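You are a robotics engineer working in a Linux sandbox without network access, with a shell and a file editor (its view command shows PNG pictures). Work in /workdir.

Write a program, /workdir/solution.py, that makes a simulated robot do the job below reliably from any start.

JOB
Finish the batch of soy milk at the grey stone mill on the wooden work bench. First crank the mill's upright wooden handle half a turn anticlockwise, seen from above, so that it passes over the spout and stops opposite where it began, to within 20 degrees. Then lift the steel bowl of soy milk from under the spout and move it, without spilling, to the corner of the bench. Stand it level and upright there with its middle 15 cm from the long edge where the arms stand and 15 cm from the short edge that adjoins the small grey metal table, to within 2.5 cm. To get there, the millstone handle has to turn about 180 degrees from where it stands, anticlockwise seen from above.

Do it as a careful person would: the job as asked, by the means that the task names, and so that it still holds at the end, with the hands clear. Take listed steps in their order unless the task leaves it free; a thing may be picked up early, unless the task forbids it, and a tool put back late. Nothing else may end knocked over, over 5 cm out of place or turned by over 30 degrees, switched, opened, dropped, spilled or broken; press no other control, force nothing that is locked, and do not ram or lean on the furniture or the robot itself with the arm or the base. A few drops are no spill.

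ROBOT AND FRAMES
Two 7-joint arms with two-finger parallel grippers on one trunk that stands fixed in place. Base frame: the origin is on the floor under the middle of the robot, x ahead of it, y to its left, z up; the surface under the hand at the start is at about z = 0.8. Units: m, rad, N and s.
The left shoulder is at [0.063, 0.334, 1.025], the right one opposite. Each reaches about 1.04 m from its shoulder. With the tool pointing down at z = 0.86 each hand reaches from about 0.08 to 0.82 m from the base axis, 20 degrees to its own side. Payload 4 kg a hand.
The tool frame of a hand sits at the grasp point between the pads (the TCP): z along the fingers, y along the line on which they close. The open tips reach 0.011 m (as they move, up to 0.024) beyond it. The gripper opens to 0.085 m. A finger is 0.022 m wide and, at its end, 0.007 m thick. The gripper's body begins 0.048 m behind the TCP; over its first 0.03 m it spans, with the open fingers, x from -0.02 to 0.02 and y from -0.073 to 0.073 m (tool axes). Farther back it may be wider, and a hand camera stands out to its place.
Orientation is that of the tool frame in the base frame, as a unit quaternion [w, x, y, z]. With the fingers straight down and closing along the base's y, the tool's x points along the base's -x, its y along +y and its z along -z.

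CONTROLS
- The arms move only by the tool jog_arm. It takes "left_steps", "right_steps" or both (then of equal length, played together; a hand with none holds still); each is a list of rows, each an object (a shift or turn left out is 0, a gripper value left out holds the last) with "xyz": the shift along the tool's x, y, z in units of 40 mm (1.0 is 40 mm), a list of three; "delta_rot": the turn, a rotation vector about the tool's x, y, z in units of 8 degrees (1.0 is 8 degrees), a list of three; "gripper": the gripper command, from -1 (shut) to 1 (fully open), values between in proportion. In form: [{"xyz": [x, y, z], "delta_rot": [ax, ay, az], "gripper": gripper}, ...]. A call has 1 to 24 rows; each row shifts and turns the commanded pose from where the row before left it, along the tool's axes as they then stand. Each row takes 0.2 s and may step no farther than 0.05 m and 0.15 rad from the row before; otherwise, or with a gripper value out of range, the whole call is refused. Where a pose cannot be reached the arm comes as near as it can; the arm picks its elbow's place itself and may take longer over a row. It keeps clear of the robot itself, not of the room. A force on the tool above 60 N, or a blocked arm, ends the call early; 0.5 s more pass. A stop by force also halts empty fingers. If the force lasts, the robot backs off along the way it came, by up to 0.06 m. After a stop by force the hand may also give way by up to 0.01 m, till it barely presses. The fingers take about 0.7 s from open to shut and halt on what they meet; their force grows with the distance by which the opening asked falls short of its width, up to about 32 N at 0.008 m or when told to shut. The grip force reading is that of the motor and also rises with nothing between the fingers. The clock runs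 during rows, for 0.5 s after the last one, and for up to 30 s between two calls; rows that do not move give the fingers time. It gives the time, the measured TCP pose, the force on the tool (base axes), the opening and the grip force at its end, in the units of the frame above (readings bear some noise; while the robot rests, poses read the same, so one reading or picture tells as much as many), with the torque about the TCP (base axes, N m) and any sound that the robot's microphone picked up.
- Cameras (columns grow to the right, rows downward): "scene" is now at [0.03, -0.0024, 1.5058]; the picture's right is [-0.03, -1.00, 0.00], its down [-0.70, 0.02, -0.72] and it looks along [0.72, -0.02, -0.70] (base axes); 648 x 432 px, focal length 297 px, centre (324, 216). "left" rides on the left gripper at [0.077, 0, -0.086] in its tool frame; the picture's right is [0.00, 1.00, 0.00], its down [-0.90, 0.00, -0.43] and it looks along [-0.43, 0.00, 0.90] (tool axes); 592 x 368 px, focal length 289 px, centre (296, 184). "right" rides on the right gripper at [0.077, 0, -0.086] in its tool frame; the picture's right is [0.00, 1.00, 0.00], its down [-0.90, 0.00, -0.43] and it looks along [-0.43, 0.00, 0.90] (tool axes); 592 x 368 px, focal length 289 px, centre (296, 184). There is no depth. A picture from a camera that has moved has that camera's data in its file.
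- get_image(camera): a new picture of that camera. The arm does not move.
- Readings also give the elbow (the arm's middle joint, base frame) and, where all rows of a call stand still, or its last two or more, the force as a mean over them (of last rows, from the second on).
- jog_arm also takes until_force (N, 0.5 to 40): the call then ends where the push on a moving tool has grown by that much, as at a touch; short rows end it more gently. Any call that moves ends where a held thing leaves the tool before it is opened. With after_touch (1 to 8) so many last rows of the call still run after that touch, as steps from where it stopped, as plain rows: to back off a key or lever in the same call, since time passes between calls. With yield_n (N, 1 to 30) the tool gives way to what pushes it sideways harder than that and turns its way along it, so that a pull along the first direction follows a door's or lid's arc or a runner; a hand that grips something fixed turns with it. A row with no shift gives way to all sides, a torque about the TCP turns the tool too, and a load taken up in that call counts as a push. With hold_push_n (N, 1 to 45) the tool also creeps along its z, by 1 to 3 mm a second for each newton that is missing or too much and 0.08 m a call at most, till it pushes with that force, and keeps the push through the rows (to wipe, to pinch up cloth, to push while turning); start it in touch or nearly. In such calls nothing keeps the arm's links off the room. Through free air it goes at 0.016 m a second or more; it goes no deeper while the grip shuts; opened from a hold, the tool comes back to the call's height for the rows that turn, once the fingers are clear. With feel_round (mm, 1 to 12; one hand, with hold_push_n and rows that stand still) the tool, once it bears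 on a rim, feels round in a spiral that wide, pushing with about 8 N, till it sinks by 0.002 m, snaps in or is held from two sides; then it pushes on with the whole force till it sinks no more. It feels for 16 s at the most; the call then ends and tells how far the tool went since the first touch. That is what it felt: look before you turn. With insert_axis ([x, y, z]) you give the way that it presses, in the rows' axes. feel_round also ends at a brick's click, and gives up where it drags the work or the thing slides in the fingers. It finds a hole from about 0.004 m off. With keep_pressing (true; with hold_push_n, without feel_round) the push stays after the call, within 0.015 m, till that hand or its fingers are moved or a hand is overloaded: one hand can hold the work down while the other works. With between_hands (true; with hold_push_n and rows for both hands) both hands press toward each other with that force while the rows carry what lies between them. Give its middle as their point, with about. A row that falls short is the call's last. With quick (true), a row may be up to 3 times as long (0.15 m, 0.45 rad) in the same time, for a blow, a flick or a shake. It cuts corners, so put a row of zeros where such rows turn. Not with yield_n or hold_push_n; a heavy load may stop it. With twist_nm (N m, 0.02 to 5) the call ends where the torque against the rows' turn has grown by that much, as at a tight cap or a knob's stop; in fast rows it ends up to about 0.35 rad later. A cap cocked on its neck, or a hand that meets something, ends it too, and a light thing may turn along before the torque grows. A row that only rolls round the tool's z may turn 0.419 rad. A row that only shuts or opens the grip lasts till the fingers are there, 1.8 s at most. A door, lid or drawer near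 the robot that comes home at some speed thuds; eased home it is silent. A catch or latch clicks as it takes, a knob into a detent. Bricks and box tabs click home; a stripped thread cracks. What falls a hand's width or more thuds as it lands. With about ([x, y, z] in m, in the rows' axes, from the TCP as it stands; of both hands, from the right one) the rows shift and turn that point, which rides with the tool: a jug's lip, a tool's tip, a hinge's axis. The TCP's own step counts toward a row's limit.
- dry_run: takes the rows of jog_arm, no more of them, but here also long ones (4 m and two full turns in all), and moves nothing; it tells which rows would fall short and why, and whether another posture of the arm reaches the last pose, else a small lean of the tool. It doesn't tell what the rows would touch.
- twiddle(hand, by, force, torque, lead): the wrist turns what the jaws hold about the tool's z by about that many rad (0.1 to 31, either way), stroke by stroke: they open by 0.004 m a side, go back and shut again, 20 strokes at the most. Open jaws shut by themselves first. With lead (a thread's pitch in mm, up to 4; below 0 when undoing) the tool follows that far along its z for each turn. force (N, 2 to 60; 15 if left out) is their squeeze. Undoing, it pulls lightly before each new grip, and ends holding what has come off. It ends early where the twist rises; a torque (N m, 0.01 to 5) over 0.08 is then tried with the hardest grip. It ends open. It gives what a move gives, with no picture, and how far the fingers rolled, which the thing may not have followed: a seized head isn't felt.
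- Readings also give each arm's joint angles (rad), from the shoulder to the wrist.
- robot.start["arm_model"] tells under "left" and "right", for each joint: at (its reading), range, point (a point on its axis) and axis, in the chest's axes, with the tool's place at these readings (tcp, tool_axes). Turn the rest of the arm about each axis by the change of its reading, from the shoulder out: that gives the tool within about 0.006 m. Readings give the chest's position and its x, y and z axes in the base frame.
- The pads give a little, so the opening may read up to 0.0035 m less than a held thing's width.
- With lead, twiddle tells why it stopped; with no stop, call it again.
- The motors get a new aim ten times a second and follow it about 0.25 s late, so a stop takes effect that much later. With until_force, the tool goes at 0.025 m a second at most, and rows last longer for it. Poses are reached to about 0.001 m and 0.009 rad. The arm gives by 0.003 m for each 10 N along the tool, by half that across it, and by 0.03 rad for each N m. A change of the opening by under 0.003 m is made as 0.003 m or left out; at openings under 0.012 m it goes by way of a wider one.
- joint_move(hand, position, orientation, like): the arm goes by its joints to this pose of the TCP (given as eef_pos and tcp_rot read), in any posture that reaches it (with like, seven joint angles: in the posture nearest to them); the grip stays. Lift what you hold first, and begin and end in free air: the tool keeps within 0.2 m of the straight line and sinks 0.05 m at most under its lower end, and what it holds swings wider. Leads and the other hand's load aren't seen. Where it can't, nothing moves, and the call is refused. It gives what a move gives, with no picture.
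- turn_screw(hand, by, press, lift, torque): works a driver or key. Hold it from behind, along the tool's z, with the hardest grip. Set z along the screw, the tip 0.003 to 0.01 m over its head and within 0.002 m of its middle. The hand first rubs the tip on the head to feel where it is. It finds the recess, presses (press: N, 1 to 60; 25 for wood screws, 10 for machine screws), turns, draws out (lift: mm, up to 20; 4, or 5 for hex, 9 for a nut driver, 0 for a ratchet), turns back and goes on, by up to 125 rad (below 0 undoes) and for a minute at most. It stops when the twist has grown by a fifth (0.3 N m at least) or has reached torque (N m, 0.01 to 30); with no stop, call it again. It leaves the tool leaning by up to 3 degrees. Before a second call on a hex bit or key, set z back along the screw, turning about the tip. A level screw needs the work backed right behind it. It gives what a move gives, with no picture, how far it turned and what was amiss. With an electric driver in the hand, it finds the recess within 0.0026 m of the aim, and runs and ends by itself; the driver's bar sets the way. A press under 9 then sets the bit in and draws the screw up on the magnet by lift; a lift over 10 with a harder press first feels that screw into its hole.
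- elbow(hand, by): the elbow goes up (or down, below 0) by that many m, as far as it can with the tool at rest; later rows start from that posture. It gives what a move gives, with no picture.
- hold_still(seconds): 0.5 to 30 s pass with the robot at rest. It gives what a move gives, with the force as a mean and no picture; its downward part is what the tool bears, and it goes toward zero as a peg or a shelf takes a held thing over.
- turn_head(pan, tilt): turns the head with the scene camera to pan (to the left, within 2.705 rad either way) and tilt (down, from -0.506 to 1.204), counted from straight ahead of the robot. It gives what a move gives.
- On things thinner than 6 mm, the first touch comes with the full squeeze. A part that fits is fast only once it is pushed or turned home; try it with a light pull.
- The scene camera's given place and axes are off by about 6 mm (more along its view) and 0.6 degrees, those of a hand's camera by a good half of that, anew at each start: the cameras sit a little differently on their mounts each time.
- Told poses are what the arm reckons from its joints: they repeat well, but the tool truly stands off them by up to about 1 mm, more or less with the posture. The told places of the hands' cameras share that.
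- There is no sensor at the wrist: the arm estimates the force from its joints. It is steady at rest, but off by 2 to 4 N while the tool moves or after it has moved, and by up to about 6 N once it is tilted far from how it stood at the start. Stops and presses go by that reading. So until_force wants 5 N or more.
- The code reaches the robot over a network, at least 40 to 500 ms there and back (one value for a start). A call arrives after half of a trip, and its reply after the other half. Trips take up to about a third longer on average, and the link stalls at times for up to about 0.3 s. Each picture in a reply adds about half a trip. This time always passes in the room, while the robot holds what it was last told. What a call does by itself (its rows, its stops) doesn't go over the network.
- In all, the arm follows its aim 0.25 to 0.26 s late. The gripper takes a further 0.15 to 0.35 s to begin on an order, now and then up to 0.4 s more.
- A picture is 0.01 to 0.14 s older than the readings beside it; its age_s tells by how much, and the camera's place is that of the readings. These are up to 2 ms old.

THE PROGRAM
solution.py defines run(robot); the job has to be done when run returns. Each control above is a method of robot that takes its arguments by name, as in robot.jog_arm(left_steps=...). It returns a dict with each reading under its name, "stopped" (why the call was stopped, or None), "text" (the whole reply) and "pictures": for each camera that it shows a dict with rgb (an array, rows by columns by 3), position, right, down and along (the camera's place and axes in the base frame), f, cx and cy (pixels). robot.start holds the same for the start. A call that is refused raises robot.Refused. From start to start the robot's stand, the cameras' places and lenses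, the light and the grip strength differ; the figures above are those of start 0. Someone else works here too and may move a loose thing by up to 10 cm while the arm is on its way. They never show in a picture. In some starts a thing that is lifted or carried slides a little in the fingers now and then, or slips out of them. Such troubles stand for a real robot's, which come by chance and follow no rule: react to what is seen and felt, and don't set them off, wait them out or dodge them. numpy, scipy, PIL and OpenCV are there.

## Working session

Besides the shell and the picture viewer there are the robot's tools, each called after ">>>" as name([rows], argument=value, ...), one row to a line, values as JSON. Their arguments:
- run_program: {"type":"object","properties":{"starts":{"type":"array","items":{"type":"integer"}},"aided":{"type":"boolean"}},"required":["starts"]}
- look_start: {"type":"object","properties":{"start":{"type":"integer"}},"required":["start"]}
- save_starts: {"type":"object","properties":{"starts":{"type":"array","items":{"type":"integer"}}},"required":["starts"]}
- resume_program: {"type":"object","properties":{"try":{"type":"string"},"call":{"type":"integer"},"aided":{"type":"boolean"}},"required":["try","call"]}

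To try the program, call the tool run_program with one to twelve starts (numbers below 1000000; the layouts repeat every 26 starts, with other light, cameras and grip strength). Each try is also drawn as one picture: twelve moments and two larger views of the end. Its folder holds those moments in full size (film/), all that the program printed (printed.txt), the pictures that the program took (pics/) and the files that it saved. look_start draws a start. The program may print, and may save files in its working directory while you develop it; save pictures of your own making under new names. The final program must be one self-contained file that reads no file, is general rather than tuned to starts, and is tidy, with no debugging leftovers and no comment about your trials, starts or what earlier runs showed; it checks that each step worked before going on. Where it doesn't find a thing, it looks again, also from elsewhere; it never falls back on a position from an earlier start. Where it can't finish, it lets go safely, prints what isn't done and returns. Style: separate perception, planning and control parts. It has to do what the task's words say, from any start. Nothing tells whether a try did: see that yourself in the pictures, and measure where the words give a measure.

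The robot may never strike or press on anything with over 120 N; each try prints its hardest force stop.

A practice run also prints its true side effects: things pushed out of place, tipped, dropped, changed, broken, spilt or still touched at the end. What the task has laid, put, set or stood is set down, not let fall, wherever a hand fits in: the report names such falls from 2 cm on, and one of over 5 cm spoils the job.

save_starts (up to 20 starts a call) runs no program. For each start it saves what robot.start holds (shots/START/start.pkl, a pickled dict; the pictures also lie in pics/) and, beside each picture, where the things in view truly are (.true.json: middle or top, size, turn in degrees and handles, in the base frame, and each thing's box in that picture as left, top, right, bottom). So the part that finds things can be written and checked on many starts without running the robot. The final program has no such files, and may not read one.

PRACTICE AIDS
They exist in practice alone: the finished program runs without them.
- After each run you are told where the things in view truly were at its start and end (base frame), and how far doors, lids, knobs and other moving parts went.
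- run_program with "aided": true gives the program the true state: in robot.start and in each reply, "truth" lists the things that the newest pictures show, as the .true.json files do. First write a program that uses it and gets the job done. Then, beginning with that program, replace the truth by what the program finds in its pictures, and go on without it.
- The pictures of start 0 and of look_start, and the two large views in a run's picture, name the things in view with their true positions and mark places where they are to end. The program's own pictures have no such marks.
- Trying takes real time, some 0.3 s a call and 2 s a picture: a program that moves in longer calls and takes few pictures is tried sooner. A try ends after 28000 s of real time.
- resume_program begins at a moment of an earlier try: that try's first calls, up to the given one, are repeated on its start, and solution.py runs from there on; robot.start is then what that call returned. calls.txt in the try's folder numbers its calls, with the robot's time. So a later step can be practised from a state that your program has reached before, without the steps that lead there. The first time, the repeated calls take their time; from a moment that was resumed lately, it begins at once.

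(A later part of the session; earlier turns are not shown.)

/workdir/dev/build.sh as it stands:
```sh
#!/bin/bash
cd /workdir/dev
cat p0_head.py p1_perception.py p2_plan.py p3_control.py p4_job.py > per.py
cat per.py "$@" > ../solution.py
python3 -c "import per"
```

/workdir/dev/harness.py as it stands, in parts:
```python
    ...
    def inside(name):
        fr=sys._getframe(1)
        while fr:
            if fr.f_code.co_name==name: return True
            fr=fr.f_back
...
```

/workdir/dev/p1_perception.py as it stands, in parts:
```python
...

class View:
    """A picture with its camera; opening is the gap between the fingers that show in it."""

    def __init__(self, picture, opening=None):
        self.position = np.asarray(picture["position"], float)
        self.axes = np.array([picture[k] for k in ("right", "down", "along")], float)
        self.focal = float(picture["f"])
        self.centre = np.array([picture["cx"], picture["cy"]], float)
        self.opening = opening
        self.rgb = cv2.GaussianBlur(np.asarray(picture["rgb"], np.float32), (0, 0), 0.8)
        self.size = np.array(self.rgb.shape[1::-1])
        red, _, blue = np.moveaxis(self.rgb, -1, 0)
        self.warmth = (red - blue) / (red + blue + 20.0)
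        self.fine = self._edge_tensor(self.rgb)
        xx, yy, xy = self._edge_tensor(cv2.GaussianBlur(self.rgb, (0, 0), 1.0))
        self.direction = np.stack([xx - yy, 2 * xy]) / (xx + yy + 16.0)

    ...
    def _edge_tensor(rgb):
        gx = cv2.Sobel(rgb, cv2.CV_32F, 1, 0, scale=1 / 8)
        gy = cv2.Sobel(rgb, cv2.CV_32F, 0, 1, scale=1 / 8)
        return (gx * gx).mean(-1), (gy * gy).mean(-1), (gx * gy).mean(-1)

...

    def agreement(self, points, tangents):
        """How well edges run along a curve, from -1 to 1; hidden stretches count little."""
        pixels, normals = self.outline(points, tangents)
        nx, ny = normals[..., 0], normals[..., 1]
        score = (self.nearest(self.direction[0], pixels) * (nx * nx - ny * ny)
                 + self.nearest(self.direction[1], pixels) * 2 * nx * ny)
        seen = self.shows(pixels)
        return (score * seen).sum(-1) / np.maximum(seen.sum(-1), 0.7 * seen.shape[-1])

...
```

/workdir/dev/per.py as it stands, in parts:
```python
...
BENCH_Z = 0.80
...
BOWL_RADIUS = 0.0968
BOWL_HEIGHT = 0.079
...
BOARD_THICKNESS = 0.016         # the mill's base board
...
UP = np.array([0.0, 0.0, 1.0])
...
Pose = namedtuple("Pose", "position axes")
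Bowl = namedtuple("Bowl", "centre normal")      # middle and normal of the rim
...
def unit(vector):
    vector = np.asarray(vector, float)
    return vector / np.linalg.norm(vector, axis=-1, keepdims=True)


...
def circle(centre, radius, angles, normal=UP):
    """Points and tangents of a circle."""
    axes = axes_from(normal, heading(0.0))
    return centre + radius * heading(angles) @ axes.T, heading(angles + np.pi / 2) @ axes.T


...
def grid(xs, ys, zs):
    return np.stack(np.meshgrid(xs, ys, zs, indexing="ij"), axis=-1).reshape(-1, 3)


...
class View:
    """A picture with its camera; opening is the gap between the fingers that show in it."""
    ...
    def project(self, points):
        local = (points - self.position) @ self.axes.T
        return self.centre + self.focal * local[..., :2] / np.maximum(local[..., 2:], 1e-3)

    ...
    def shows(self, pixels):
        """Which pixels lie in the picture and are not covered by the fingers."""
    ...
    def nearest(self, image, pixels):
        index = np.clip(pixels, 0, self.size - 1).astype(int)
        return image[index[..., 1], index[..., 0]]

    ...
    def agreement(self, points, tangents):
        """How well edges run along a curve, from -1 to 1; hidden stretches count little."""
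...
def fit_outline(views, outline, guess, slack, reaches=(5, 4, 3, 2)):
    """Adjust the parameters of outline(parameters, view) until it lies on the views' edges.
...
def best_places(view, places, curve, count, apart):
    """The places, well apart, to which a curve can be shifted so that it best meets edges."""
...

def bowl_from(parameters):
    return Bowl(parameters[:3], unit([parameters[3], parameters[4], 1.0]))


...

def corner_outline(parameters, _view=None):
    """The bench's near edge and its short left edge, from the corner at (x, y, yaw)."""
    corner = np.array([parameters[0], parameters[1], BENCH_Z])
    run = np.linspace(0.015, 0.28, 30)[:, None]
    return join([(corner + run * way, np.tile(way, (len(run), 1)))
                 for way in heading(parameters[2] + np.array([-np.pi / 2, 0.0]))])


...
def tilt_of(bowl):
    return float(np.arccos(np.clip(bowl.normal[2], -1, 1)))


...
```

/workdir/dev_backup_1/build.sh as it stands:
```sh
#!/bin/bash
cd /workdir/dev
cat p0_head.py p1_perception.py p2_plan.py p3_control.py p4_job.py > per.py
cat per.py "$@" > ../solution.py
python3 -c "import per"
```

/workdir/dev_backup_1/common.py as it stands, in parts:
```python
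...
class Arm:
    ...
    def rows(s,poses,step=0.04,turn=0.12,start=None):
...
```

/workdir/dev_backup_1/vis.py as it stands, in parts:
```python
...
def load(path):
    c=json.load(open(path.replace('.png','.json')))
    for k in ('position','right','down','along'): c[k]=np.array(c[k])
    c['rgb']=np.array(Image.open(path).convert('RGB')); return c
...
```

>>> run_program(starts=[0,1,2,3,4,5,6,7], aided=true)

```text
start 0: the program ran to its end; ended at 61 s after 34 calls; force stops 0; side effects: none; picture: runs/011_start0/film.png
truly, at the start (base frame, m): millstone handle middle [0.925, -0.205, 1.044], turned to 180.0 degrees (shut 0.0, open 360.0); steel noodle bowl middle [0.68, -0.21, 0.856], turned 90.0 degrees; hand vacuum power button middle [0.406, 0.1, 0.897], slid to -0.0 (shut 0.0, open 0.002); hand vacuum middle [0.486, 0.1, 0.821], turned -180.0 degrees
truly, at the end (base frame, m): millstone handle middle [0.925, -0.205, 1.044], turned to 180.0 degrees (shut 0.0, open 360.0); steel noodle bowl middle [0.398, -0.155, 0.84], turned 90.0 degrees; hand vacuum power button middle [0.406, 0.1, 0.897], slid to -0.0 (shut 0.0, open 0.002)
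truly, parts that move: millstone handle turns from 0 (shut) to 360 (open) degrees: 180 at the start, 180 to 180 on the way, 180 at the end; hand vacuum power button slides from 0 (shut) to 2 (open) mm: -0 at the start, -0 to -0 on the way, -0 at the end
scenario {'carry_bowl': [[1, 2, 0.012, 2]]}
bowl stands level, 5 mm from its place

start 1: the program ran to its end; ended at 195 s after 105 calls; force stops 0; side effects: none; picture: runs/011_start1/film.png
truly, at the start (base frame, m): millstone handle middle [0.925, -0.305, 1.044], turned to 180.0 degrees (shut 0.0, open 360.0); steel noodle bowl middle [0.68, -0.31, 0.856], turned 90.0 degrees; hand vacuum power button middle [0.406, 0.0, 0.897], slid to -0.0 (shut 0.0, open 0.002); hand vacuum middle [0.486, 0.0, 0.821], turned -180.0 degrees
truly, at the end (base frame, m): millstone handle middle [0.925, -0.305, 1.044], turned to 180.0 degrees (shut 0.0, open 360.0); steel noodle bowl middle [0.395, -0.261, 0.84], turned 90.0 degrees; hand vacuum power button middle [0.406, 0.0, 0.897], slid to -0.0 (shut 0.0, open 0.002)
truly, parts that move: millstone handle turns from 0 (shut) to 360 (open) degrees: 180 at the start, 180 to 180 on the way, 180 at the end; hand vacuum power button slides from 0 (shut) to 2 (open) mm: -0 at the start, -0 to -0 on the way, -0 at the end
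scenario {'carry_bowl': [[2, 3, 0.02, 3]]}
the hold on the bowl is not sure; setting it down
the bowl is not where it was seen
the bowl is not where it was seen
the bowl is not where it was seen
bowl stands level, 10 mm from its place

start 2: the program ran to its end; ended at 101 s after 55 calls; force stops 0; side effects: none; picture: runs/011_start2/film.png
truly, at the start (base frame, m): millstone handle middle [0.925, -0.255, 1.044], turned to 180.0 degrees (shut 0.0, open 360.0); steel noodle bowl middle [0.68, -0.26, 0.856], turned 90.0 degrees; hand vacuum power button middle [0.406, 0.05, 0.897], slid to -0.0 (shut 0.0, open 0.002); hand vacuum middle [0.486, 0.05, 0.821], turned -180.0 degrees
truly, at the end (base frame, m): millstone handle middle [0.925, -0.255, 1.044], turned to 180.0 degrees (shut 0.0, open 360.0); steel noodle bowl middle [0.394, -0.205, 0.84], turned 90.0 degrees; hand vacuum power button middle [0.406, 0.05, 0.897], slid to -0.0 (shut 0.0, open 0.002)
truly, parts that move: millstone handle turns from 0 (shut) to 360 (open) degrees: 180 at the start, 180 to 180 on the way, 180 at the end; hand vacuum power button slides from 0 (shut) to 2 (open) mm: -0 at the start, -0 to -0 on the way, -0 at the end
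scenario {'carry_bowl': [[2, 6, 0.046, 8]]}
bowl stands level, 7 mm from its place

start 3: the program ran to its end; ended at 171 s after 112 calls; force stops 0; side effects: none; picture: runs/011_start3/film.png
truly, at the start (base frame, m): millstone handle middle [0.925, -0.205, 1.044], turned to 180.0 degrees (shut 0.0, open 360.0); steel noodle bowl middle [0.68, -0.21, 0.856], turned 90.0 degrees; hand vacuum power button middle [0.406, 0.1, 0.897], slid to -0.0 (shut 0.0, open 0.002)
truly, at the end (base frame, m): millstone handle middle [0.925, -0.205, 1.044], turned to 180.0 degrees (shut 0.0, open 360.0); steel noodle bowl middle [0.395, -0.157, 0.84], turned 90.0 degrees; hand vacuum power button middle [0.406, 0.1, 0.897], slid to -0.0 (shut 0.0, open 0.002)
truly, parts that move: millstone handle turns from 0 (shut) to 360 (open) degrees: 180 at the start, 180 to 180 on the way, 180 at the end; hand vacuum power button slides from 0 (shut) to 2 (open) mm: -0 at the start, -0 to -0 on the way, -0 at the end
scenario {'carry_bowl': [[1, 3, 0.012, 1], [2, 3, 0.012, 1], [3, 3, 0.012, 1]]}
the hold on the bowl is not sure; setting it down
the hold on the bowl is not sure; setting it down
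the hold on the bowl is not sure; setting it down
bowl stands level, 11 mm from its place

start 4: the program ran to its end; ended at 174 s after 87 calls; force stops 0; side effects: steel noodle bowl was let fall 3 cm into its place; picture: runs/011_start4/film.png
truly, at the start (base frame, m): millstone handle middle [0.925, -0.305, 1.044], turned to 180.0 degrees (shut 0.0, open 360.0); steel noodle bowl middle [0.68, -0.31, 0.856], turned 90.0 degrees; hand vacuum power button middle [0.406, 0.0, 0.897], slid to -0.0 (shut 0.0, open 0.002)
truly, at the end (base frame, m): millstone handle middle [0.925, -0.305, 1.044], turned to 180.0 degrees (shut 0.0, open 360.0); steel noodle bowl middle [0.527, -0.271, 0.847], turned 93.0 degrees; hand vacuum power button middle [0.406, 0.0, 0.897], slid to -0.0 (shut 0.0, open 0.002)
truly, parts that move: millstone handle turns from 0 (shut) to 360 (open) degrees: 180 at the start, 180 to 180 on the way, 180 at the end; hand vacuum power button slides from 0 (shut) to 2 (open) mm: -0 at the start, -0 to -0 on the way, -0 at the end
scenario {'carry_bowl': [[3, 1, 0.046, 8]]}
the bowl slipped out of the fingers
the bowl is not where it was seen
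the bowl is not where it was seen
the bowl is not where it was seen
the bowl is not where it was seen
the bowl is not where it was seen
the bowl is not where it was seen
the bowl is not where it was seen
the bowl is not where it was seen
stopped the bowl did not get to its place

start 5: the program ran to its end; ended at 133 s after 66 calls; force stops 0; side effects: none; picture: runs/011_start5/film.png
truly, at the start (base frame, m): millstone handle middle [0.925, -0.255, 1.044], turned to 180.0 degrees (shut 0.0, open 360.0); steel noodle bowl middle [0.68, -0.26, 0.856], turned 90.0 degrees; hand vacuum power button middle [0.406, 0.05, 0.897], slid to -0.0 (shut 0.0, open 0.002); hand vacuum middle [0.486, 0.05, 0.821], turned -180.0 degrees
truly, at the end (base frame, m): millstone handle middle [0.925, -0.255, 1.044], turned to 180.0 degrees (shut 0.0, open 360.0); steel noodle bowl middle [0.405, -0.199, 0.84], turned 162.0 degrees; hand vacuum power button middle [0.406, 0.05, 0.897], slid to -0.0 (shut 0.0, open 0.002)
truly, parts that move: millstone handle turns from 0 (shut) to 360 (open) degrees: 180 at the start, 180 to 180 on the way, 180 at the end; hand vacuum power button slides from 0 (shut) to 2 (open) mm: -0 at the start, -0 to -0 on the way, -0 at the end
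scenario {'shift': [0.0, -0.09]}
the bowl is not where it was seen
bowl stands level, 4 mm from its place

start 6: the program ran to its end; ended at 133 s after 64 calls; force stops 0; side effects: none; picture: runs/011_start6/film.png
truly, at the start (base frame, m): millstone handle middle [0.925, -0.205, 1.044], turned to 180.0 degrees (shut 0.0, open 360.0); steel noodle bowl middle [0.68, -0.21, 0.856], turned 90.0 degrees; hand vacuum power button middle [0.406, 0.1, 0.897], slid to -0.0 (shut 0.0, open 0.002); hand vacuum middle [0.486, 0.1, 0.821], turned -180.0 degrees
truly, at the end (base frame, m): millstone handle middle [0.925, -0.205, 1.044], turned to 180.0 degrees (shut 0.0, open 360.0); steel noodle bowl middle [0.398, -0.152, 0.84], turned 90.0 degrees; hand vacuum power button middle [0.406, 0.1, 0.897], slid to -0.0 (shut 0.0, open 0.002)
truly, parts that move: millstone handle turns from 0 (shut) to 360 (open) degrees: 180 at the start, 180 to 180 on the way, 180 at the end; hand vacuum power button slides from 0 (shut) to 2 (open) mm: -0 at the start, -0 to -0 on the way, -0 at the end; can crusher lever turns from 0 (shut) to 100 (open) degrees: -0 at the start, -0 to -0 on the way, -0 at the end
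scenario {'shift': [-0.03, 0.09]}
the bowl is not where it was seen
bowl stands level, 4 mm from its place

start 7: the program ran to its end; ended at 131 s after 72 calls; force stops 0; side effects: none; picture: runs/011_start7/film.png
truly, at the start (base frame, m): millstone handle middle [0.925, -0.305, 1.044], turned to 180.0 degrees (shut 0.0, open 360.0); steel noodle bowl middle [0.68, -0.31, 0.856], turned 90.0 degrees; hand vacuum power button middle [0.406, 0.0, 0.897], slid to -0.0 (shut 0.0, open 0.002); hand vacuum middle [0.486, 0.0, 0.821], turned -180.0 degrees
truly, at the end (base frame, m): millstone handle middle [0.925, -0.314, 1.044], turned to 355.5 degrees (shut 0.0, open 360.0); steel noodle bowl middle [0.398, -0.256, 0.84], turned 90.0 degrees; hand vacuum power button middle [0.406, 0.0, 0.897], slid to -0.0 (shut 0.0, open 0.002)
truly, parts that move: millstone handle turns from 0 (shut) to 360 (open) degrees: 180 at the start, 180 to 355.5 on the way, 355.5 at the end; hand vacuum power button slides from 0 (shut) to 2 (open) mm: -0 at the start, -0 to -0 on the way, -0 at the end; can crusher lever turns from 0 (shut) to 100 (open) degrees: -0 at the start, -0 to -0 on the way, -0 at the end; tofu press lever turns from 0 (shut) to 85 (open) degrees: -0 at the start, -0 to -0 on the way, -0 at the end
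scenario {'turn_handle': [[5, 4, 0.085, 7]]}
handle turned by 180 degrees
bowl stands level, 5 mm from its place
```

```bash
cd /workdir && show(){ sed 's/q=\[[^]]*\]//; s/F=\[[^]]*\]//; s/h=[0-9.]*//' runs/011_start$1/log.txt | grep get_i | sed -n "$2" | cut -c1-150; echo; }; show 1 '6,24p'; show 2 '6,18p'; show 4 '7,14p'; python3 - <<'E'
import pickle,cv2,numpy as np
ims=[]
for r,ks in (('4',[11,12,13]),('1',[9,10,11]),('2',[9,10,11])):
    L=[e for e in pickle.load(open(f'runs/011_start{r}/log.pkl','rb')) if e['name']=='get_image']
    ims.append(np.hstack([L[k-1]['pic']['rgb'] for k in ks]))
cv2.imwrite('tmp.png',cv2.resize(np.vstack(ims),None,fx=.85,fy=.85)[...,::-1])
E
```

```text
16 get_i ['pinch_bowl'] t=44.6 p=[0.6526, -0.3904, 0.8706]  w=0.0027  bowl=([0.679, -0.311, 0.856], 0, 90.0)   
18 get_i ['carry_bowl'] t=47.5 p=[0.6517, -0.3913, 0.8951]  w=0.0027  bowl=([0.679, -0.312, 0.88], 0, 90.0)   
20 get_i ['carry_bowl'] t=50.8 p=[0.5805, -0.3752, 0.8948]  w=0.0027  bowl=([0.608, -0.296, 0.88], 0, 90.0)   
23 get_i ['carry_bowl'] t=56.6 p=[0.5106, -0.362, 0.8967]  w=0.0064  bowl=([0.55, -0.275, 0.857], 10, 105.0)   
26 get_i ['carry_bowl'] t=62.4 p=[0.4422, -0.3557, 0.9074]  w=0.0064  bowl=([0.482, -0.268, 0.869], 10, 105.0)   
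34 get_i ['survey_bench'] t=76.2 p=[0.3292, -0.2906, 1.2203]  w=0.0853  bowl=([0.486, -0.267, 0.84], 0, 98.0)   
37 get_i ['pinch_bowl'] t=82.4 p=[0.4445, -0.3962, 0.9707]  w=0.046  bowl=([0.486, -0.267, 0.84], 0, 98.0)   
39 get_i ['pinch_bowl'] t=85.5 p=[0.4517, -0.3682, 0.91]  w=0.046  bowl=([0.486, -0.267, 0.84], 0, 98.0)   
43 get_i ['survey_bench'] t=92.4 p=[0.3299, -0.2898, 1.2194]  w=0.0853  bowl=([0.486, -0.267, 0.84], 0, 98.0)   
46 get_i ['pinch_bowl'] t=98.7 p=[0.4437, -0.3956, 0.9712]  w=0.046  bowl=([0.486, -0.267, 0.84], 0, 98.0)   
48 get_i ['pinch_bowl'] t=101.0 p=[0.4517, -0.3675, 0.909]  w=0.046  bowl=([0.486, -0.267, 0.84], 0, 98.0)   
50 get_i ['pinch_bowl'] t=104.8 p=[0.4541, -0.3478, 0.8575]  w=0.046  bowl=([0.486, -0.267, 0.84], 0, 98.0)   
52 get_i ['pinch_bowl'] t=107.3 p=[0.4539, -0.3479, 0.8573]  w=0.0036  bowl=([0.493, -0.271, 0.84], 0, 92.0)   
54 get_i ['carry_bowl'] t=111.0 p=[0.4543, -0.3484, 0.882]  w=0.0036  bowl=([0.495, -0.273, 0.863], 1, 91.0)   
56 get_i ['carry_bowl'] t=113.5 p=[0.4136, -0.341, 0.8821]  w=0.0036  bowl=([0.455, -0.265, 0.863], 1, 91.0)   
58 get_i ['carry_bowl'] t=116.0 p=[0.3729, -0.3362, 0.8823]  w=0.0036  bowl=([0.414, -0.26, 0.863], 1, 90.0)   
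66 get_i ['survey_bench'] t=130.9 p=[0.331, -0.2913, 1.2205]  w=0.0848  bowl=([0.414, -0.261, 0.84], 0, 90.0)   
69 get_i ['pinch_bowl'] t=137.6 p=[0.3739, -0.3882, 0.9749]  w=0.046  bowl=([0.414, -0.261, 0.84], 0, 90.0)   
71 get_i ['pinch_bowl'] t=139.9 p=[0.3798, -0.3602, 0.9091]  w=0.046  bowl=([0.414, -0.261, 0.84], 0, 90.0)   

16 get_i ['pinch_bowl'] t=38.7 p=[0.6511, -0.3396, 0.8769]  w=0.0028  bowl=([0.681, -0.259, 0.856], 0, 90.0)   
18 get_i ['carry_bowl'] t=41.4 p=[0.6508, -0.3398, 0.9011]  w=0.0028  bowl=([0.681, -0.259, 0.881], 1, 90.0)   
20 get_i ['carry_bowl'] t=44.5 p=[0.5861, -0.3239, 0.8925]  w=0.0028  bowl=([0.616, -0.243, 0.872], 1, 90.0)   
22 get_i ['carry_bowl'] t=49.5 p=[0.5143, -0.3098, 0.8946]  w=0.0028  bowl=([0.551, -0.221, 0.853], 7, 88.0)   
24 get_i ['carry_bowl'] t=52.6 p=[0.4469, -0.2963, 0.8904]  w=0.0028  bowl=([0.489, -0.21, 0.847], 10, 86.0)   
26 get_i ['carry_bowl'] t=55.8 p=[0.3705, -0.2868, 0.9019]  w=0.0028  bowl=([0.412, -0.201, 0.857], 10, 86.0)   
34 get_i ['survey_bench'] t=68.2 p=[0.3305, -0.242, 1.22]  w=0.0849  bowl=([0.418, -0.202, 0.84], 0, 86.0)   
37 get_i ['pinch_bowl'] t=73.9 p=[0.3745, -0.3292, 0.9804]  w=0.046  bowl=([0.418, -0.202, 0.84], 0, 86.0)   
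39 get_i ['pinch_bowl'] t=76.0 p=[0.3839, -0.3012, 0.9152]  w=0.046  bowl=([0.418, -0.202, 0.84], 0, 86.0)   
41 get_i ['pinch_bowl'] t=79.8 p=[0.3908, -0.2806, 0.8599]  w=0.046  bowl=([0.418, -0.202, 0.84], 0, 86.0)   
43 get_i ['pinch_bowl'] t=82.1 p=[0.3905, -0.2806, 0.8602]  w=0.0028  bowl=([0.414, -0.198, 0.84], 1, 90.0)   
45 get_i ['carry_bowl'] t=84.8 p=[0.3907, -0.2811, 0.8843]  w=0.0028  bowl=([0.415, -0.199, 0.864], 1, 90.0)   
47 get_i ['carry_bowl'] t=86.7 p=[0.3701, -0.2894, 0.8952]  w=0.0028  bowl=([0.393, -0.207, 0.875], 1, 90.0)   

18 get_i ['carry_bowl'] t=48.1 p=[0.6499, -0.3913, 0.9027]  w=0.0027  bowl=([0.681, -0.311, 0.881], 0, 90.0)   
20 get_i ['carry_bowl'] t=51.5 p=[0.5775, -0.3739, 0.9032]  w=0.0027  bowl=([0.608, -0.293, 0.882], 1, 90.0)   
22 get_i ['carry_bowl'] t=54.8 p=[0.5084, -0.3552, 0.9016]  w=0.0027  bowl=([0.539, -0.275, 0.88], 0, 90.0)   
25 get_i ['carry_bowl'] t=61.5 p=[0.4398, -0.339, 0.8933]  w=0.0  bowl=([0.527, -0.272, 0.848], 11, 93.0)   
31 get_i ['survey_bench'] t=71.6 p=[0.3306, -0.2911, 1.2203]  w=0.0848  bowl=([0.527, -0.271, 0.847], 10, 93.0)   
34 get_i ['pinch_bowl'] t=77.9 p=[0.4586, -0.3945, 0.984]  w=0.046  bowl=([0.527, -0.271, 0.847], 10, 93.0)   
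38 get_i ['survey_bench'] t=84.2 p=[0.3306, -0.2911, 1.2193]  w=0.0848  bowl=([0.527, -0.271, 0.847], 10, 93.0)   
41 get_i ['pinch_bowl'] t=90.6 p=[0.4587, -0.3948, 0.9811]  w=0.046  bowl=([0.527, -0.271, 0.847], 10, 93.0)   
```

View /workdir/tmp.png

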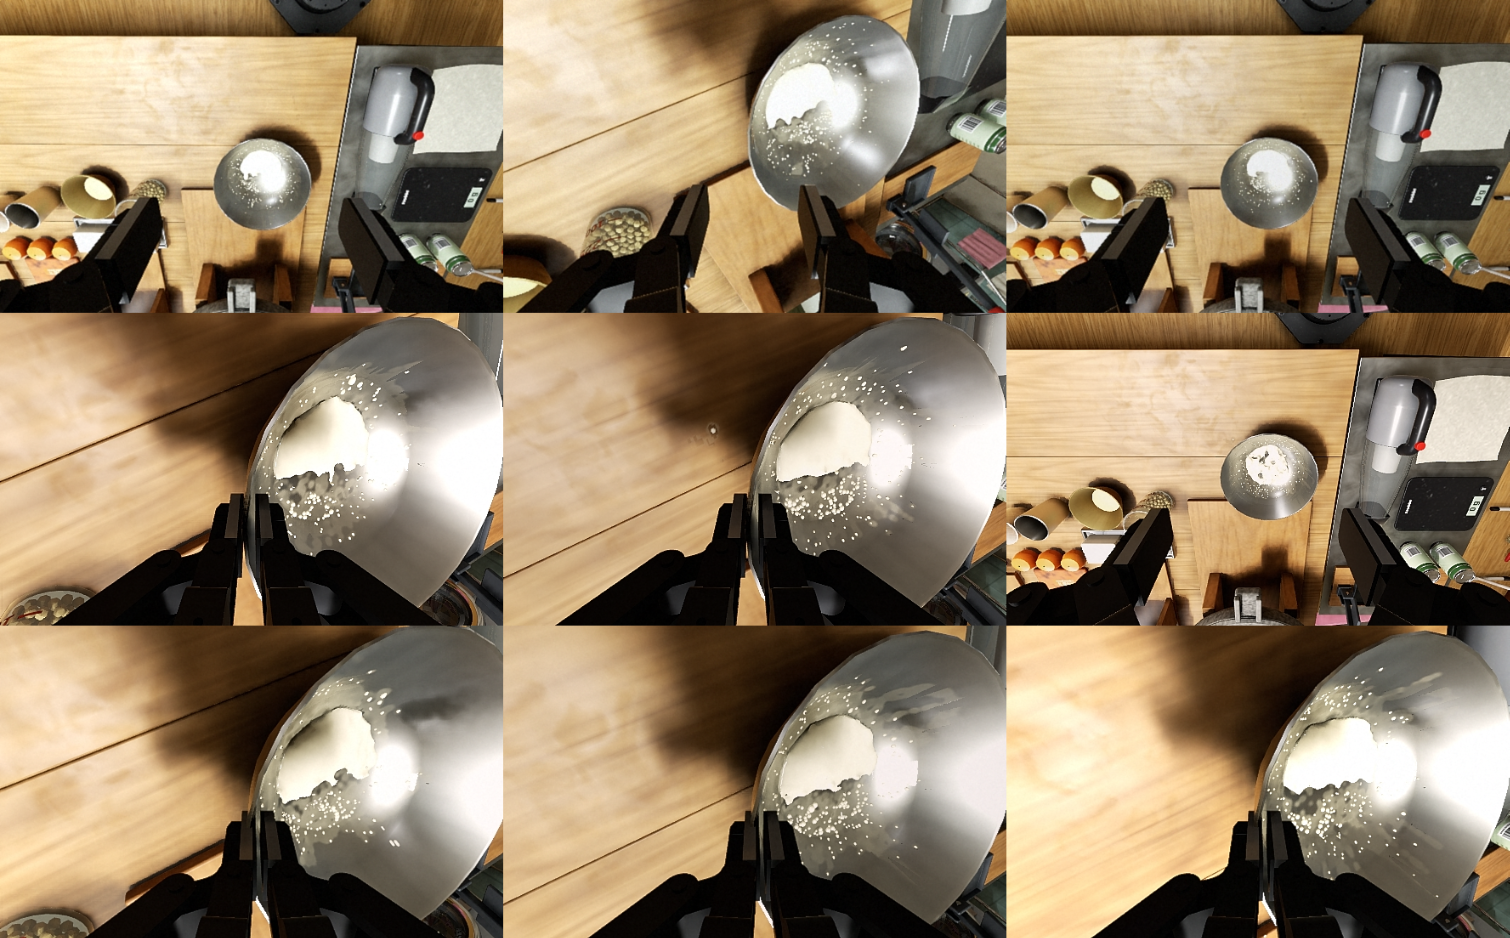

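```bash
cd /workdir/dev && python3 - <<'E'
s=open('p1_perception.py').read()
a=s.index('def bowl_from(parameters):'); b=s.index('def corner_outline')
new='''def rim_outline(bowl, spacing=0.05):
    return circle(bowl.centre, BOWL_RADIUS, np.arange(0, 2 * np.pi, spacing), bowl.normal)


def looks_like_bowl(view, bowl):
    """Whether the inside of that rim is colourless steel with something white in it."""
    rings = [circle(bowl.centre, share * BOWL_RADIUS, np.arange(0, 2 * np.pi, 0.15), bowl.normal)[0]
             for share in np.arange(0.1, 0.95, 0.1)]
    pixels = view.project(np.concatenate(rings))
    pixels = pixels[view.shows(pixels)]
    if len(pixels) < 100:
        return False
    colourless = np.mean(np.abs(view.nearest(view.warmth, pixels)) < 0.2)
    return colourless > 0.55 and np.percentile(view.nearest(view.rgb, pixels).min(-1), 92) > 130


def fit_bowl(view, bowl_of, guesses, slack, reaches):
    """The bowl_of(parameters) that meets the edges best, fitted from each guess, and its score."""
    def outline(parameters, _view):
        return rim_outline(bowl_of(parameters))

    bowls = [bowl_of(fit_outline([view], outline, guess, np.array(slack), reaches)) for guess in guesses]
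    scores = [view.agreement(*rim_outline(bowl)) * looks_like_bowl(view, bowl) for bowl in bowls]
    return bowls[int(np.argmax(scores))], max(scores)


def find_bowl(view, near=None, within=0.14):
    """Search for the bowl near a point, or anywhere on the bench within reach; it may lean."""
    def bowl_of(parameters):
        return Bowl(parameters[:3], unit([parameters[3], parameters[4], 1.0]))

    step = float(np.clip(2.5 * (view.position[2] - BENCH_Z - BOWL_HEIGHT) / view.focal, 0.002, 0.005))
    low, high = ((0.25, -0.75), (0.90, 0.25)) if near is None else (near[:2] - within, near[:2] + within)
    places = grid(np.arange(low[0], high[0], step), np.arange(low[1], high[1], step),
                  BENCH_Z + BOWL_HEIGHT + BOARD_THICKNESS * np.array([0.0, 0.5, 1.0]))
    pixels = view.project(places)
    places = places[view.shows(pixels) & (np.abs(view.nearest(view.warmth, pixels)) < 0.25)]
    if len(places) == 0:
        return None
    likely = best_places(view, places, rim_outline(Bowl(np.zeros(3), UP), 0.15), 5, 0.012)
    bowl, score = fit_bowl(view, bowl_of, [np.r_[place, 0.0, 0.0] for place in likely],
                           (0.02, 0.02, 0.008, 0.08, 0.08), (10, 7, 5, 4, 3, 2))
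    return bowl if score > 0.5 else None


def track_bowl(view, hand, expected):
    """The bowl between the fingers, where it may have slid and swung from the expected place."""
    def bowl_of(parameters):
        swing = Rotation.from_rotvec(hand.axes[:, :2] @ parameters[3:])
        return Bowl(hand.position + hand.axes @ parameters[:3] + swing.apply(expected.centre - hand.position),
                    swing.apply(expected.normal))

    guesses = [np.array([0.0, 0.0, slid, 0.0, swung]) for slid in np.arange(0, 0.04, 0.002)
               for swung in np.arange(-0.3, 0.31, 0.02)]
    guesses.sort(key=lambda guess: -view.agreement(*rim_outline(bowl_of(guess), 0.1)))
    bowl, score = fit_bowl(view, bowl_of, [np.zeros(5)] + guesses[:4],
                           (0.004, 0.002, 0.01, 0.02, 0.06), (16, 10, 6, 4, 3))
    return bowl if score > 0.22 else None


'''
open('p1_perception.py','w').write(s[:a]+new+s[b:])
E
./build.sh; cat > test7.py <<'E'
import sys,pickle,glob,time
sys.path.insert(0,'/workdir/dev')
import numpy as np, cv2
import per
from per import *
from multiprocessing import Pool
np.set_printoptions(precision=0,suppress=True,linewidth=250)
def tb(e):
    b=[t for t in e['truth'] if t['name']=='steel noodle bowl']
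    return b[0] if b else None
def pose(e):
    w,x,y,z=e['read']['right_tcp_rot']; return Pose(np.array(e['read']['right_eef_pos']),Rotation.from_quat([x,y,z,w]).as_matrix())
last=[0]
_f=per.fit_bowl
def f(*a):
    r=_f(*a); last[0]=r[1]; return r
per.fit_bowl=f
def do(d):
    L=pickle.load(open(d+'/log.pkl','rb')); out=[]; base=np.zeros(3); ref=None; rows=[]; seen=None
    for i,e in enumerate(L):
        if e['name']!='get_image' or e['who'][0] not in('pinch_bowl','carry_bowl','survey_bench') or not tb(e): continue
        v=View(e['pic'],e['read']['right_width']); t=tb(e); T=np.array(t['centre']); h=pose(e); t0=time.process_time()
        if e['who'][0]=='survey_bench': kind='S'; b=find_bowl(v)
        elif e['who'][0]=='pinch_bowl' and h.position[2]-T[2]>0.045: kind='A'; b=find_bowl(v,near=T); seen=b or seen
        elif e['who'][0]=='pinch_bowl':
            kind='O' if e['read']['right_width']>0.03 else 'C'
            if seen is None: continue
            b=track_bowl(v,h,seen); r=b or seen
            ref=(h.axes.T@(r.centre-h.position),h.axes.T@r.normal)
        else:
            if ref is None: continue
            kind='H'; b=track_bowl(v,h,Bowl(h.position+h.axes@ref[0],h.axes@ref[1]))
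        dt=time.process_time()-t0
        if b is None: rows.append((d[-11:],i+1,kind,None,None,t['tilt'],last[0],dt)); continue
        err=1000*(b.centre-0.039*b.normal-T)
        if kind=='C': base=err
        rows.append((d[-11:],i+1,kind,err-(base if kind=='H' else 0),np.degrees(tilt_of(b)),t['tilt'],last[0],dt))
    return rows
if __name__=='__main__':
    ds=sorted(sum([glob.glob('/workdir/runs/'+a) for a in sys.argv[1:]],[]))
    R=sum(Pool(8).map(do,ds),[])
    for k in 'SAOCH':
        r=[x for x in R if x[2]==k]; ok=[x for x in r if x[3] is not None]; E=np.array([x[3] for x in ok]); dT=np.array([x[4]-x[5] for x in ok])
        print(k,len(r),'missed',len(r)-len(ok),'err mean',E.mean(0),'sd',np.round(E.std(0),1),'max',abs(E).max(0),'tilt err %.1f max %.1f'%(dT.mean(),abs(dT).max()),'score min/5%%/med %.2f %.2f %.2f'%tuple(np.percentile([x[6] for x in r],[0,5,50])),'cpu %.1f'%np.mean([x[7] for x in r]))
        bad=[x for x in r if x[3] is None or abs(x[3]).max()>(5 if k=='H' else 12) or abs(x[4]-x[5])>3]
        for x in bad[:14]: print('   ',x[0],x[1],x[3],x[4] and round(x[4],1),x[5],round(x[6],2))
E
nproc; OMP_NUM_THREADS=1 python3 test7.py '009_*' '010_*' '011_*'
```

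```text
2
S 75 missed 0 err mean [-2.  2.  1.] sd [3. 3. 4.] max [8. 8. 8.] tilt err 0.8 max 1.9 score min/5%/med 0.80 0.82 0.88 cpu 0.6
A 92 missed 0 err mean [-1.  2. -0.] sd [3. 3. 5.] max [ 6. 19. 11.] tilt err 0.8 max 3.7 score min/5%/med 0.60 0.81 0.87 cpu 0.4
    /011_start6 42 [-1. 19. -4.] 3.7 0 0.67
O 38 missed 1 err mean [-1.  2.  0.] sd [3. 2. 5.] max [ 7.  7. 10.] tilt err 0.5 max 2.3 score min/5%/med 0.21 0.27 0.31 cpu 0.3
    /011_start6 44 None None 0 0.21
C 34 missed 18 err mean [ 2.  5. -4.] sd [4. 5. 5.] max [18. 17. 19.] tilt err 1.9 max 14.3 score min/5%/med 0.18 0.18 0.22 cpu 0.3
    009_start12 38 None None 0 0.22
    009_start14 38 None None 0 0.22
    010_start15 38 None None 0 0.22
    010_start16 38 [ 18.  16. -19.] 14.3 0 0.22
    010_start17 38 None None 0 0.2
    010_start18 74 None None 0 0.21
    010_start18 105 [ 0. 11.  0.] 3.3 0 0.24
    010_start18 120 None None 0 0.21
    010_start18 135 None None 0 0.21
    010_start20 38 None None 0 0.2
    010_start25 38 None None 1 0.21
    010_start26 38 [ 2.  9. -3.] 3.3 0 0.24
    /011_start0 16 None None 0 0.2
    /011_start1 52 None None 0 0.21
H 118 missed 28 err mean [ 1.  1. -1.] sd [4. 3. 4.] max [21. 18. 24.] tilt err 1.6 max 22.0 score min/5%/med 0.16 0.19 0.23 cpu 0.3
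    009_start12 40 [ 7.  0. -8.] 1.2 1 0.22
    009_start12 42 [ 7. -0. -8.] 1.0 1 0.24
    009_start12 44 None None 0 0.19
    009_start12 46 [ 7.  0. -9.] 0.9 0 0.23
    009_start12 48 [ 7.  1. -8.] 0.8 0 0.24
    009_start14 40 None None 1 0.22
    009_start14 42 None None 0 0.22
    009_start14 44 None None 0 0.2
    010_start15 40 None None 0 0.22
    010_start15 42 None None 0 0.18
    010_start15 44 None None 0 0.19
    010_start16 40 [ 11.   8. -11.] 22.0 0 0.26
    010_start16 42 [ 4.  2. -3.] 16.4 0 0.25
    010_start16 44 None None 0 0.21
```

```bash
cd /workdir/dev && cat > test8.py <<'E'
from test7 import *
def overlay(d,i,s=1.25):
    L=pickle.load(open('/workdir/runs/'+d+'/log.pkl','rb')); e=L[i-1]
    v=View(e['pic'],e['read']['right_width']); T=np.array(tb(e)['centre'])+[0,0,0.039]
    # camera offset from the last standing look
    for j in range(i-2,0,-1):
        a=L[j]
        if a['name']=='get_image' and a['who'][0]=='pinch_bowl' and pose(a).position[2]-tb(a)['centre'][2]>0.045:
            Ta=np.array(tb(a)['centre'])+[0,0,0.039]; off=find_bowl(View(a['pic'],a['read']['right_width']),Ta).centre-Ta; break
    im=cv2.resize(np.clip((e['pic']['rgb']/255.)**0.6*255,0,255).astype('uint8'),None,fx=s,fy=s,interpolation=cv2.INTER_CUBIC)
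    u=v.project(rim_outline(Bowl(T+off,UP),0.04)[0])
    for a,ok in zip(u,v.shows(u)):
        if abs(a).max()<3000: cv2.circle(im,(int(a[0]*s),int(a[1]*s)),1,(255,0,255) if ok else (0,255,255),-1)
    return im
ims=[overlay(*a) for a in (('010_start16',38),('010_start16',44),('009_start12',44),('010_start15',42),('011_start6',42),('011_start6',44))]
cv2.imwrite('/workdir/tmp.png',np.vstack([np.hstack(ims[i:i+2]) for i in (0,2,4)])[...,::-1])
E
python3 test8.py
```

```text
(no output)
```

View /workdir/tmp.png

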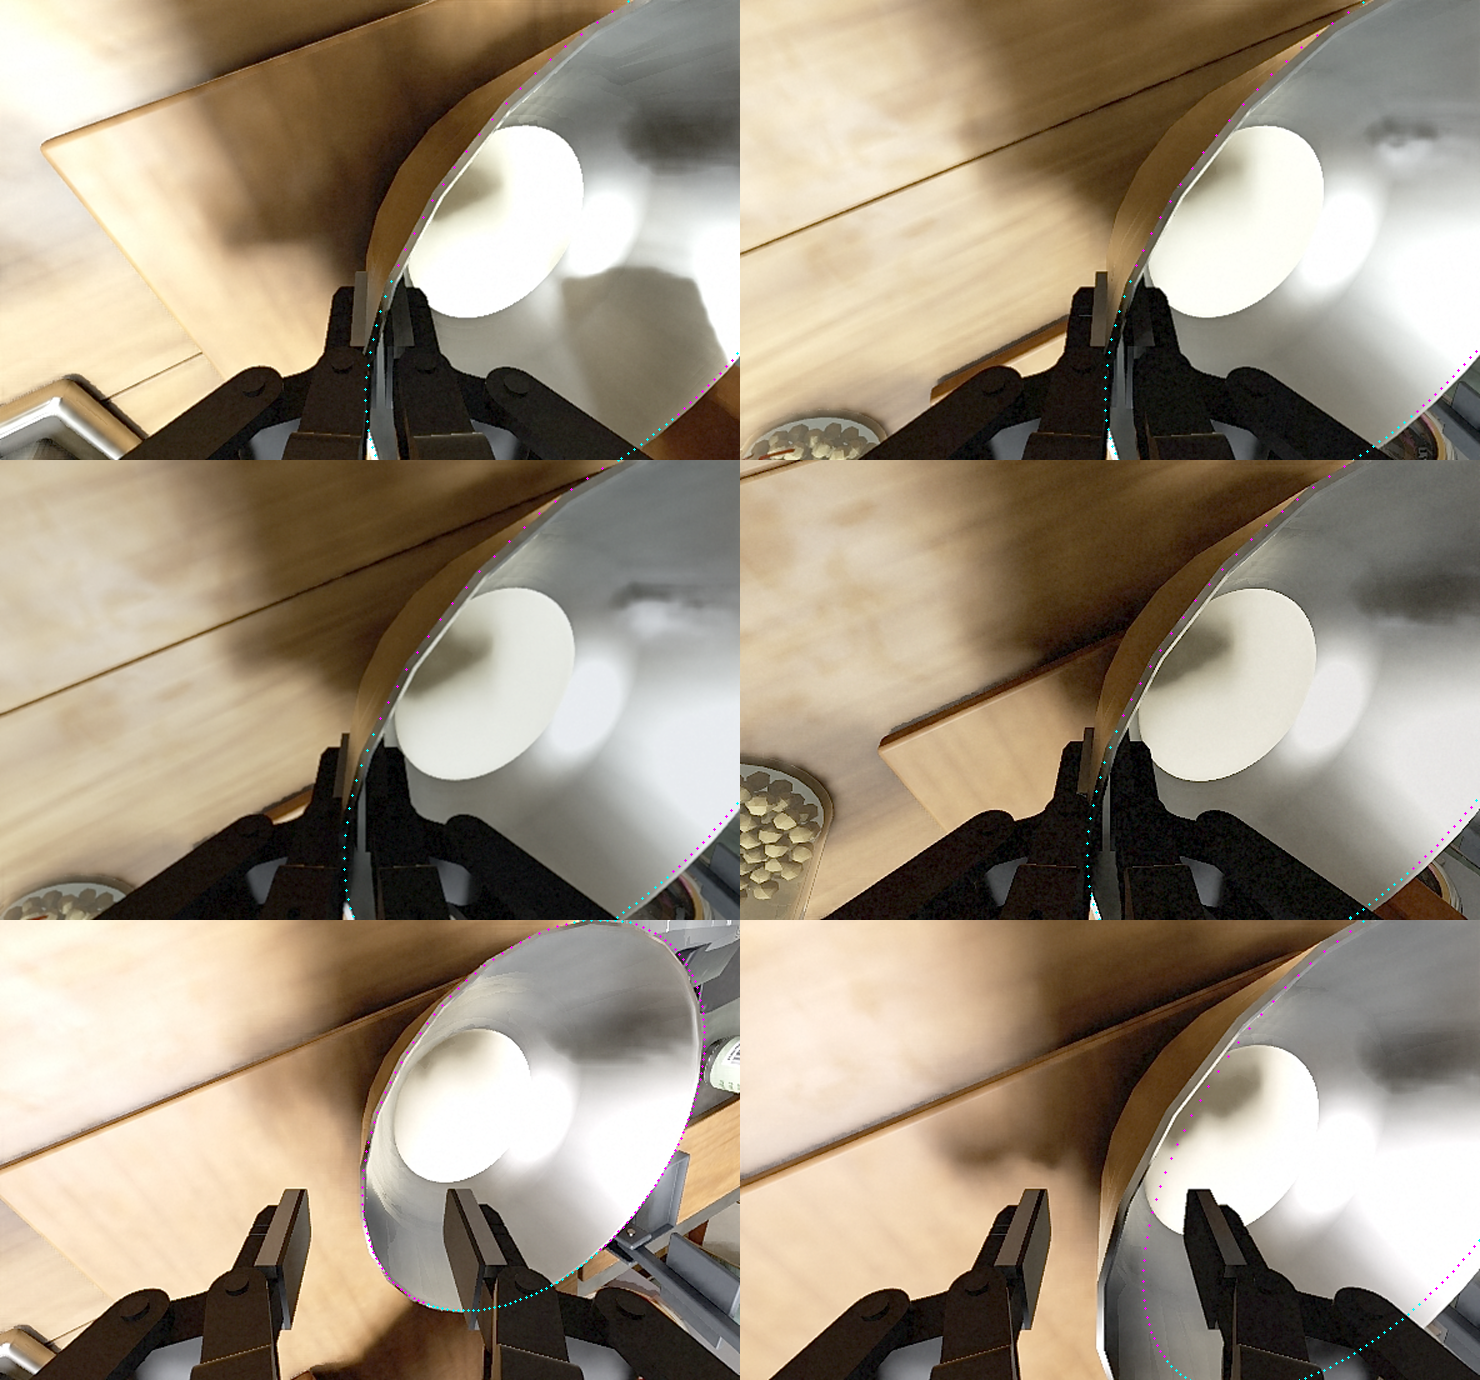

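```bash
cd /workdir/dev && python3 - <<'E'
def sub(path, old, new):
    s=open(path).read(); assert s.count(old)==1,(path,old,s.count(old)); open(path,'w').write(s.replace(old,new))
sub('p1_perception.py','''    def agreement(self, points, tangents):
        """How well edges run along a curve, from -1 to 1; hidden stretches count little."""''','''    def agreement(self, points, tangents, in_view=0.7):
        """How well edges run along a curve, from -1 to 1; less if under the share in_view shows."""''')
sub('p1_perception.py','0.7 * seen.shape[-1])','in_view * seen.shape[-1])')
s=open('p1_perception.py').read()
a=s.index('def fit_bowl('); b=s.index('def corner_outline')
new='''def rim_score(view, bowl):
    """How well edges run along a rim, less the share of it that has colour just inside."""
    pixels, normals = view.outline(*rim_outline(bowl))
    seen = view.shows(pixels)
    coloured = np.abs(view.nearest(view.warmth, pixels - 6 * normals * SIGN)) > 0.25
    return view.agreement(*rim_outline(bowl), in_view=0.25) - (coloured & seen).sum() / max(seen.sum(), 1)


def fit_bowl(view, bowl_of, guesses, slack, reaches):
    """The bowl_of(parameters) that meets the edges best, fitted from each guess, and its score."""
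    def outline(parameters, _view):
        return rim_outline(bowl_of(parameters))

    bowls = [bowl_of(fit_outline([view], outline, guess, np.array(slack), reaches)) for guess in guesses]
    scores = [rim_score(view, bowl) * looks_like_bowl(view, bowl) for bowl in bowls]
    return bowls[int(np.argmax(scores))], max(scores)


def find_bowl(view, near=None, within=0.14):
    """Search for the bowl near a point, or anywhere on the bench within reach; it may lean."""
    def bowl_of(parameters):
        return Bowl(parameters[:3], unit([parameters[3], parameters[4], 1.0]))

    step = float(np.clip(2.5 * (view.position[2] - BENCH_Z - BOWL_HEIGHT) / view.focal, 0.002, 0.005))
    low, high = ((0.25, -0.75), (0.90, 0.25)) if near is None else (near[:2] - within, near[:2] + within)
    places = grid(np.arange(low[0], high[0], step), np.arange(low[1], high[1], step),
                  BENCH_Z + BOWL_HEIGHT + np.arange(-0.008, BOARD_THICKNESS + 0.009, 0.008))
    pixels = view.project(places)
    places = places[view.shows(pixels) & (np.abs(view.nearest(view.warmth, pixels)) < 0.25)]
    if len(places) == 0:
        return None
    likely = best_places(view, places, rim_outline(Bowl(np.zeros(3), UP), 0.15), 6, 0.008)
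    bowl, score = fit_bowl(view, bowl_of, [np.r_[place, 0.0, 0.0] for place in likely],
                           (0.02, 0.02, 0.008, 0.08, 0.08), (10, 7, 5, 4, 3, 2))
    return bowl if score > 0.5 else None


def track_bowl(view, hand, expected):
    """The bowl between the fingers, where it may have slid and swung from the expected place."""
    def bowl_of(parameters):
        swing = Rotation.from_rotvec(hand.axes[:, :2] @ parameters[3:])
        return Bowl(hand.position + hand.axes @ parameters[:3] + swing.apply(expected.centre - hand.position),
                    swing.apply(expected.normal))

    guesses = [np.array([0.0, 0.0, slid, 0.0, swung]) for slid in np.arange(0, 0.04, 0.002)
               for swung in np.arange(-0.24, 0.25, 0.02)]
    guesses.sort(key=lambda guess: -rim_score(view, bowl_of(guess)))
    bowl, score = fit_bowl(view, bowl_of, [np.zeros(5)] + guesses[:4],
                           (0.002, 0.002, 0.004, 0.01, 0.02), (16, 10, 6, 4, 3))
    return bowl if score > 0.3 else None


'''
open('p1_perception.py','w').write(s[:a]+new+s[b:])
sub('p1_perception.py','''        self.fine = self._edge_tensor(self.rgb)
        xx, yy, xy = self._edge_tensor(cv2.GaussianBlur(self.rgb, (0, 0), 1.0))''','''        channels = np.dstack([self.rgb, WARM * self.warmth])
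        self.fine = self._edge_tensor(channels)
        xx, yy, xy = self._edge_tensor(cv2.GaussianBlur(channels, (0, 0), 1.0))''')
sub('p1_perception.py','''        return (gx * gx).mean(-1), (gy * gy).mean(-1), (gx * gy).mean(-1)''','''        return (gx * gx).sum(-1)/3, (gy * gy).sum(-1)/3, (gx * gy).sum(-1)/3''')
sub('p1_perception.py','class View:','''import os
WARM=float(os.environ.get('WARM',0)); SIGN=1
class View:''')
E
./build.sh; python3 - <<'E'
import sys; sys.path.insert(0,'/workdir/dev')
from test7 import *
e=pickle.load(open('/workdir/runs/010_start16/log.pkl','rb'))[31]; v=View(e['pic'],0.046); b=Bowl(np.array(tb(e)['centre'])+[0,0,.039],UP)
p,n=v.outline(*rim_outline(b)); print('normals outward?',np.mean(((p-p.mean(0))*n).sum(-1)>0))
E
for w in 0 400; do echo WARM $w; WARM=$w OMP_NUM_THREADS=1 python3 test7.py '009_*' '010_*' '011_*'; done
```

```text
normals outward? 1.0
WARM 0
S 75 missed 0 err mean [-2.  2.  1.] sd [3. 3. 4.] max [8. 8. 8.] tilt err 0.8 max 1.9 score min/5%/med 0.80 0.82 0.88 cpu 0.9
A 92 missed 1 err mean [-1.  2. -0.] sd [3. 2. 5.] max [11.  9. 11.] tilt err 0.7 max 5.0 score min/5%/med 0.48 0.81 0.87 cpu 0.6
    /011_start4 34 None None 10 0.48
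    /011_start4 69 [11.  9.  1.] 5.0 10 0.51
O 38 missed 0 err mean [-1.  2.  1.] sd [3. 2. 4.] max [7. 5. 9.] tilt err 0.6 max 2.8 score min/5%/med 0.71 0.72 0.81 cpu 0.4
C 34 missed 0 err mean [ 0.  3. -1.] sd [4. 3. 5.] max [10. 10. 16.] tilt err 0.8 max 3.0 score min/5%/med 0.37 0.48 0.61 cpu 0.4
    010_start25 38 [  5.  10. -16.] 4.0 1 0.67
H 118 missed 1 err mean [ 0.  0. -0.] sd [1. 2. 1.] max [8. 9. 4.] tilt err 0.7 max 4.3 score min/5%/med -0.09 0.55 0.65 cpu 0.4
    010_start23 44 [ 1.  1. -1.] 3.1 0 0.64
    010_start25 40 [ 0.  0. -1.] 4.2 0 0.64
    010_start25 42 [ 0. -0.  0.] 4.3 0 0.63
    010_start25 44 [-0.  0.  0.] 3.7 0 0.64
    010_start25 46 [ 1. -0.  0.] 4.0 0 0.65
    010_start25 48 [-0. -1.  0.] 3.4 0 0.64
    /011_start4 25 None None 11 -0.09
    /011_start5 50 [ 5.  2. -3.] 2.5 1 0.69
    /011_start5 52 [ 8.  5. -4.] 3.2 1 0.72
    /011_start5 58 [ 5.  9. -3.] 2.8 1 0.78
WARM 400
S 75 missed 0 err mean [-3.  2.  2.] sd [4. 3. 4.] max [10.  8.  9.] tilt err 0.8 max 1.7 score min/5%/med 0.86 0.88 0.93 cpu 0.9
A 92 missed 0 err mean [-1.  2. -1.] sd [3. 2. 5.] max [ 6.  7. 11.] tilt err 1.0 max 1.6 score min/5%/med 0.71 0.87 0.91 cpu 0.6
O 38 missed 0 err mean [-1.  3. -1.] sd [3. 2. 5.] max [ 7.  6. 11.] tilt err 1.2 max 4.3 score min/5%/med 0.78 0.82 0.90 cpu 0.3
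    /011_start5 44 [ 0. -1. -3.] 4.3 0 0.78
C 34 missed 0 err mean [ 1.  5. -3.] sd [3. 3. 5.] max [ 9. 10. 16.] tilt err 1.8 max 3.3 score min/5%/med 0.57 0.61 0.68 cpu 0.4
    009_start12 38 [  9.   5. -12.] 3.1 0 0.7
    009_start14 38 [ 4.  6. -4.] 3.3 0 0.68
    010_start20 38 [ 2.  6. -8.] 3.1 0 0.68
    010_start25 38 [  4.   9. -16.] 3.8 1 0.72
    /011_start5 15 [  9.   5. -10.] 3.0 0 0.69
H 118 missed 1 err mean [ 1.  1. -1.] sd [2. 3. 2.] max [7. 9. 4.] tilt err 1.8 max 4.2 score min/5%/med -0.21 0.58 0.69 cpu 0.3
    009_start12 40 [ 0.  2. -1.] 4.1 1 0.74
    009_start12 44 [ 2.  3. -2.] 4.0 0 0.75
    009_start12 46 [ 2.  3. -2.] 4.1 0 0.76
    009_start12 48 [ 2.  4. -2.] 4.2 0 0.76
    009_start14 44 [-1.  0. -0.] 3.2 0 0.66
    009_start14 46 [ 1.  2. -1.] 3.8 0 0.67
    009_start14 48 [ 1.  2. -1.] 3.8 0 0.71
    010_start15 40 [ 2.  2. -2.] 3.4 0 0.66
    010_start15 42 [ 1.  2. -1.] 3.1 0 0.64
    010_start16 40 [ 2.  2. -1.] 3.2 0 0.72
    010_start16 48 [ 1.  3. -2.] 3.1 0 0.71
    010_start17 42 [ 1.  5. -1.] 1.0 0 0.49
    010_start18 76 [1. 1. 0.] 3.3 0 0.7
    010_start19 42 [ 3.  3. -4.] 4.2 1 0.86
```

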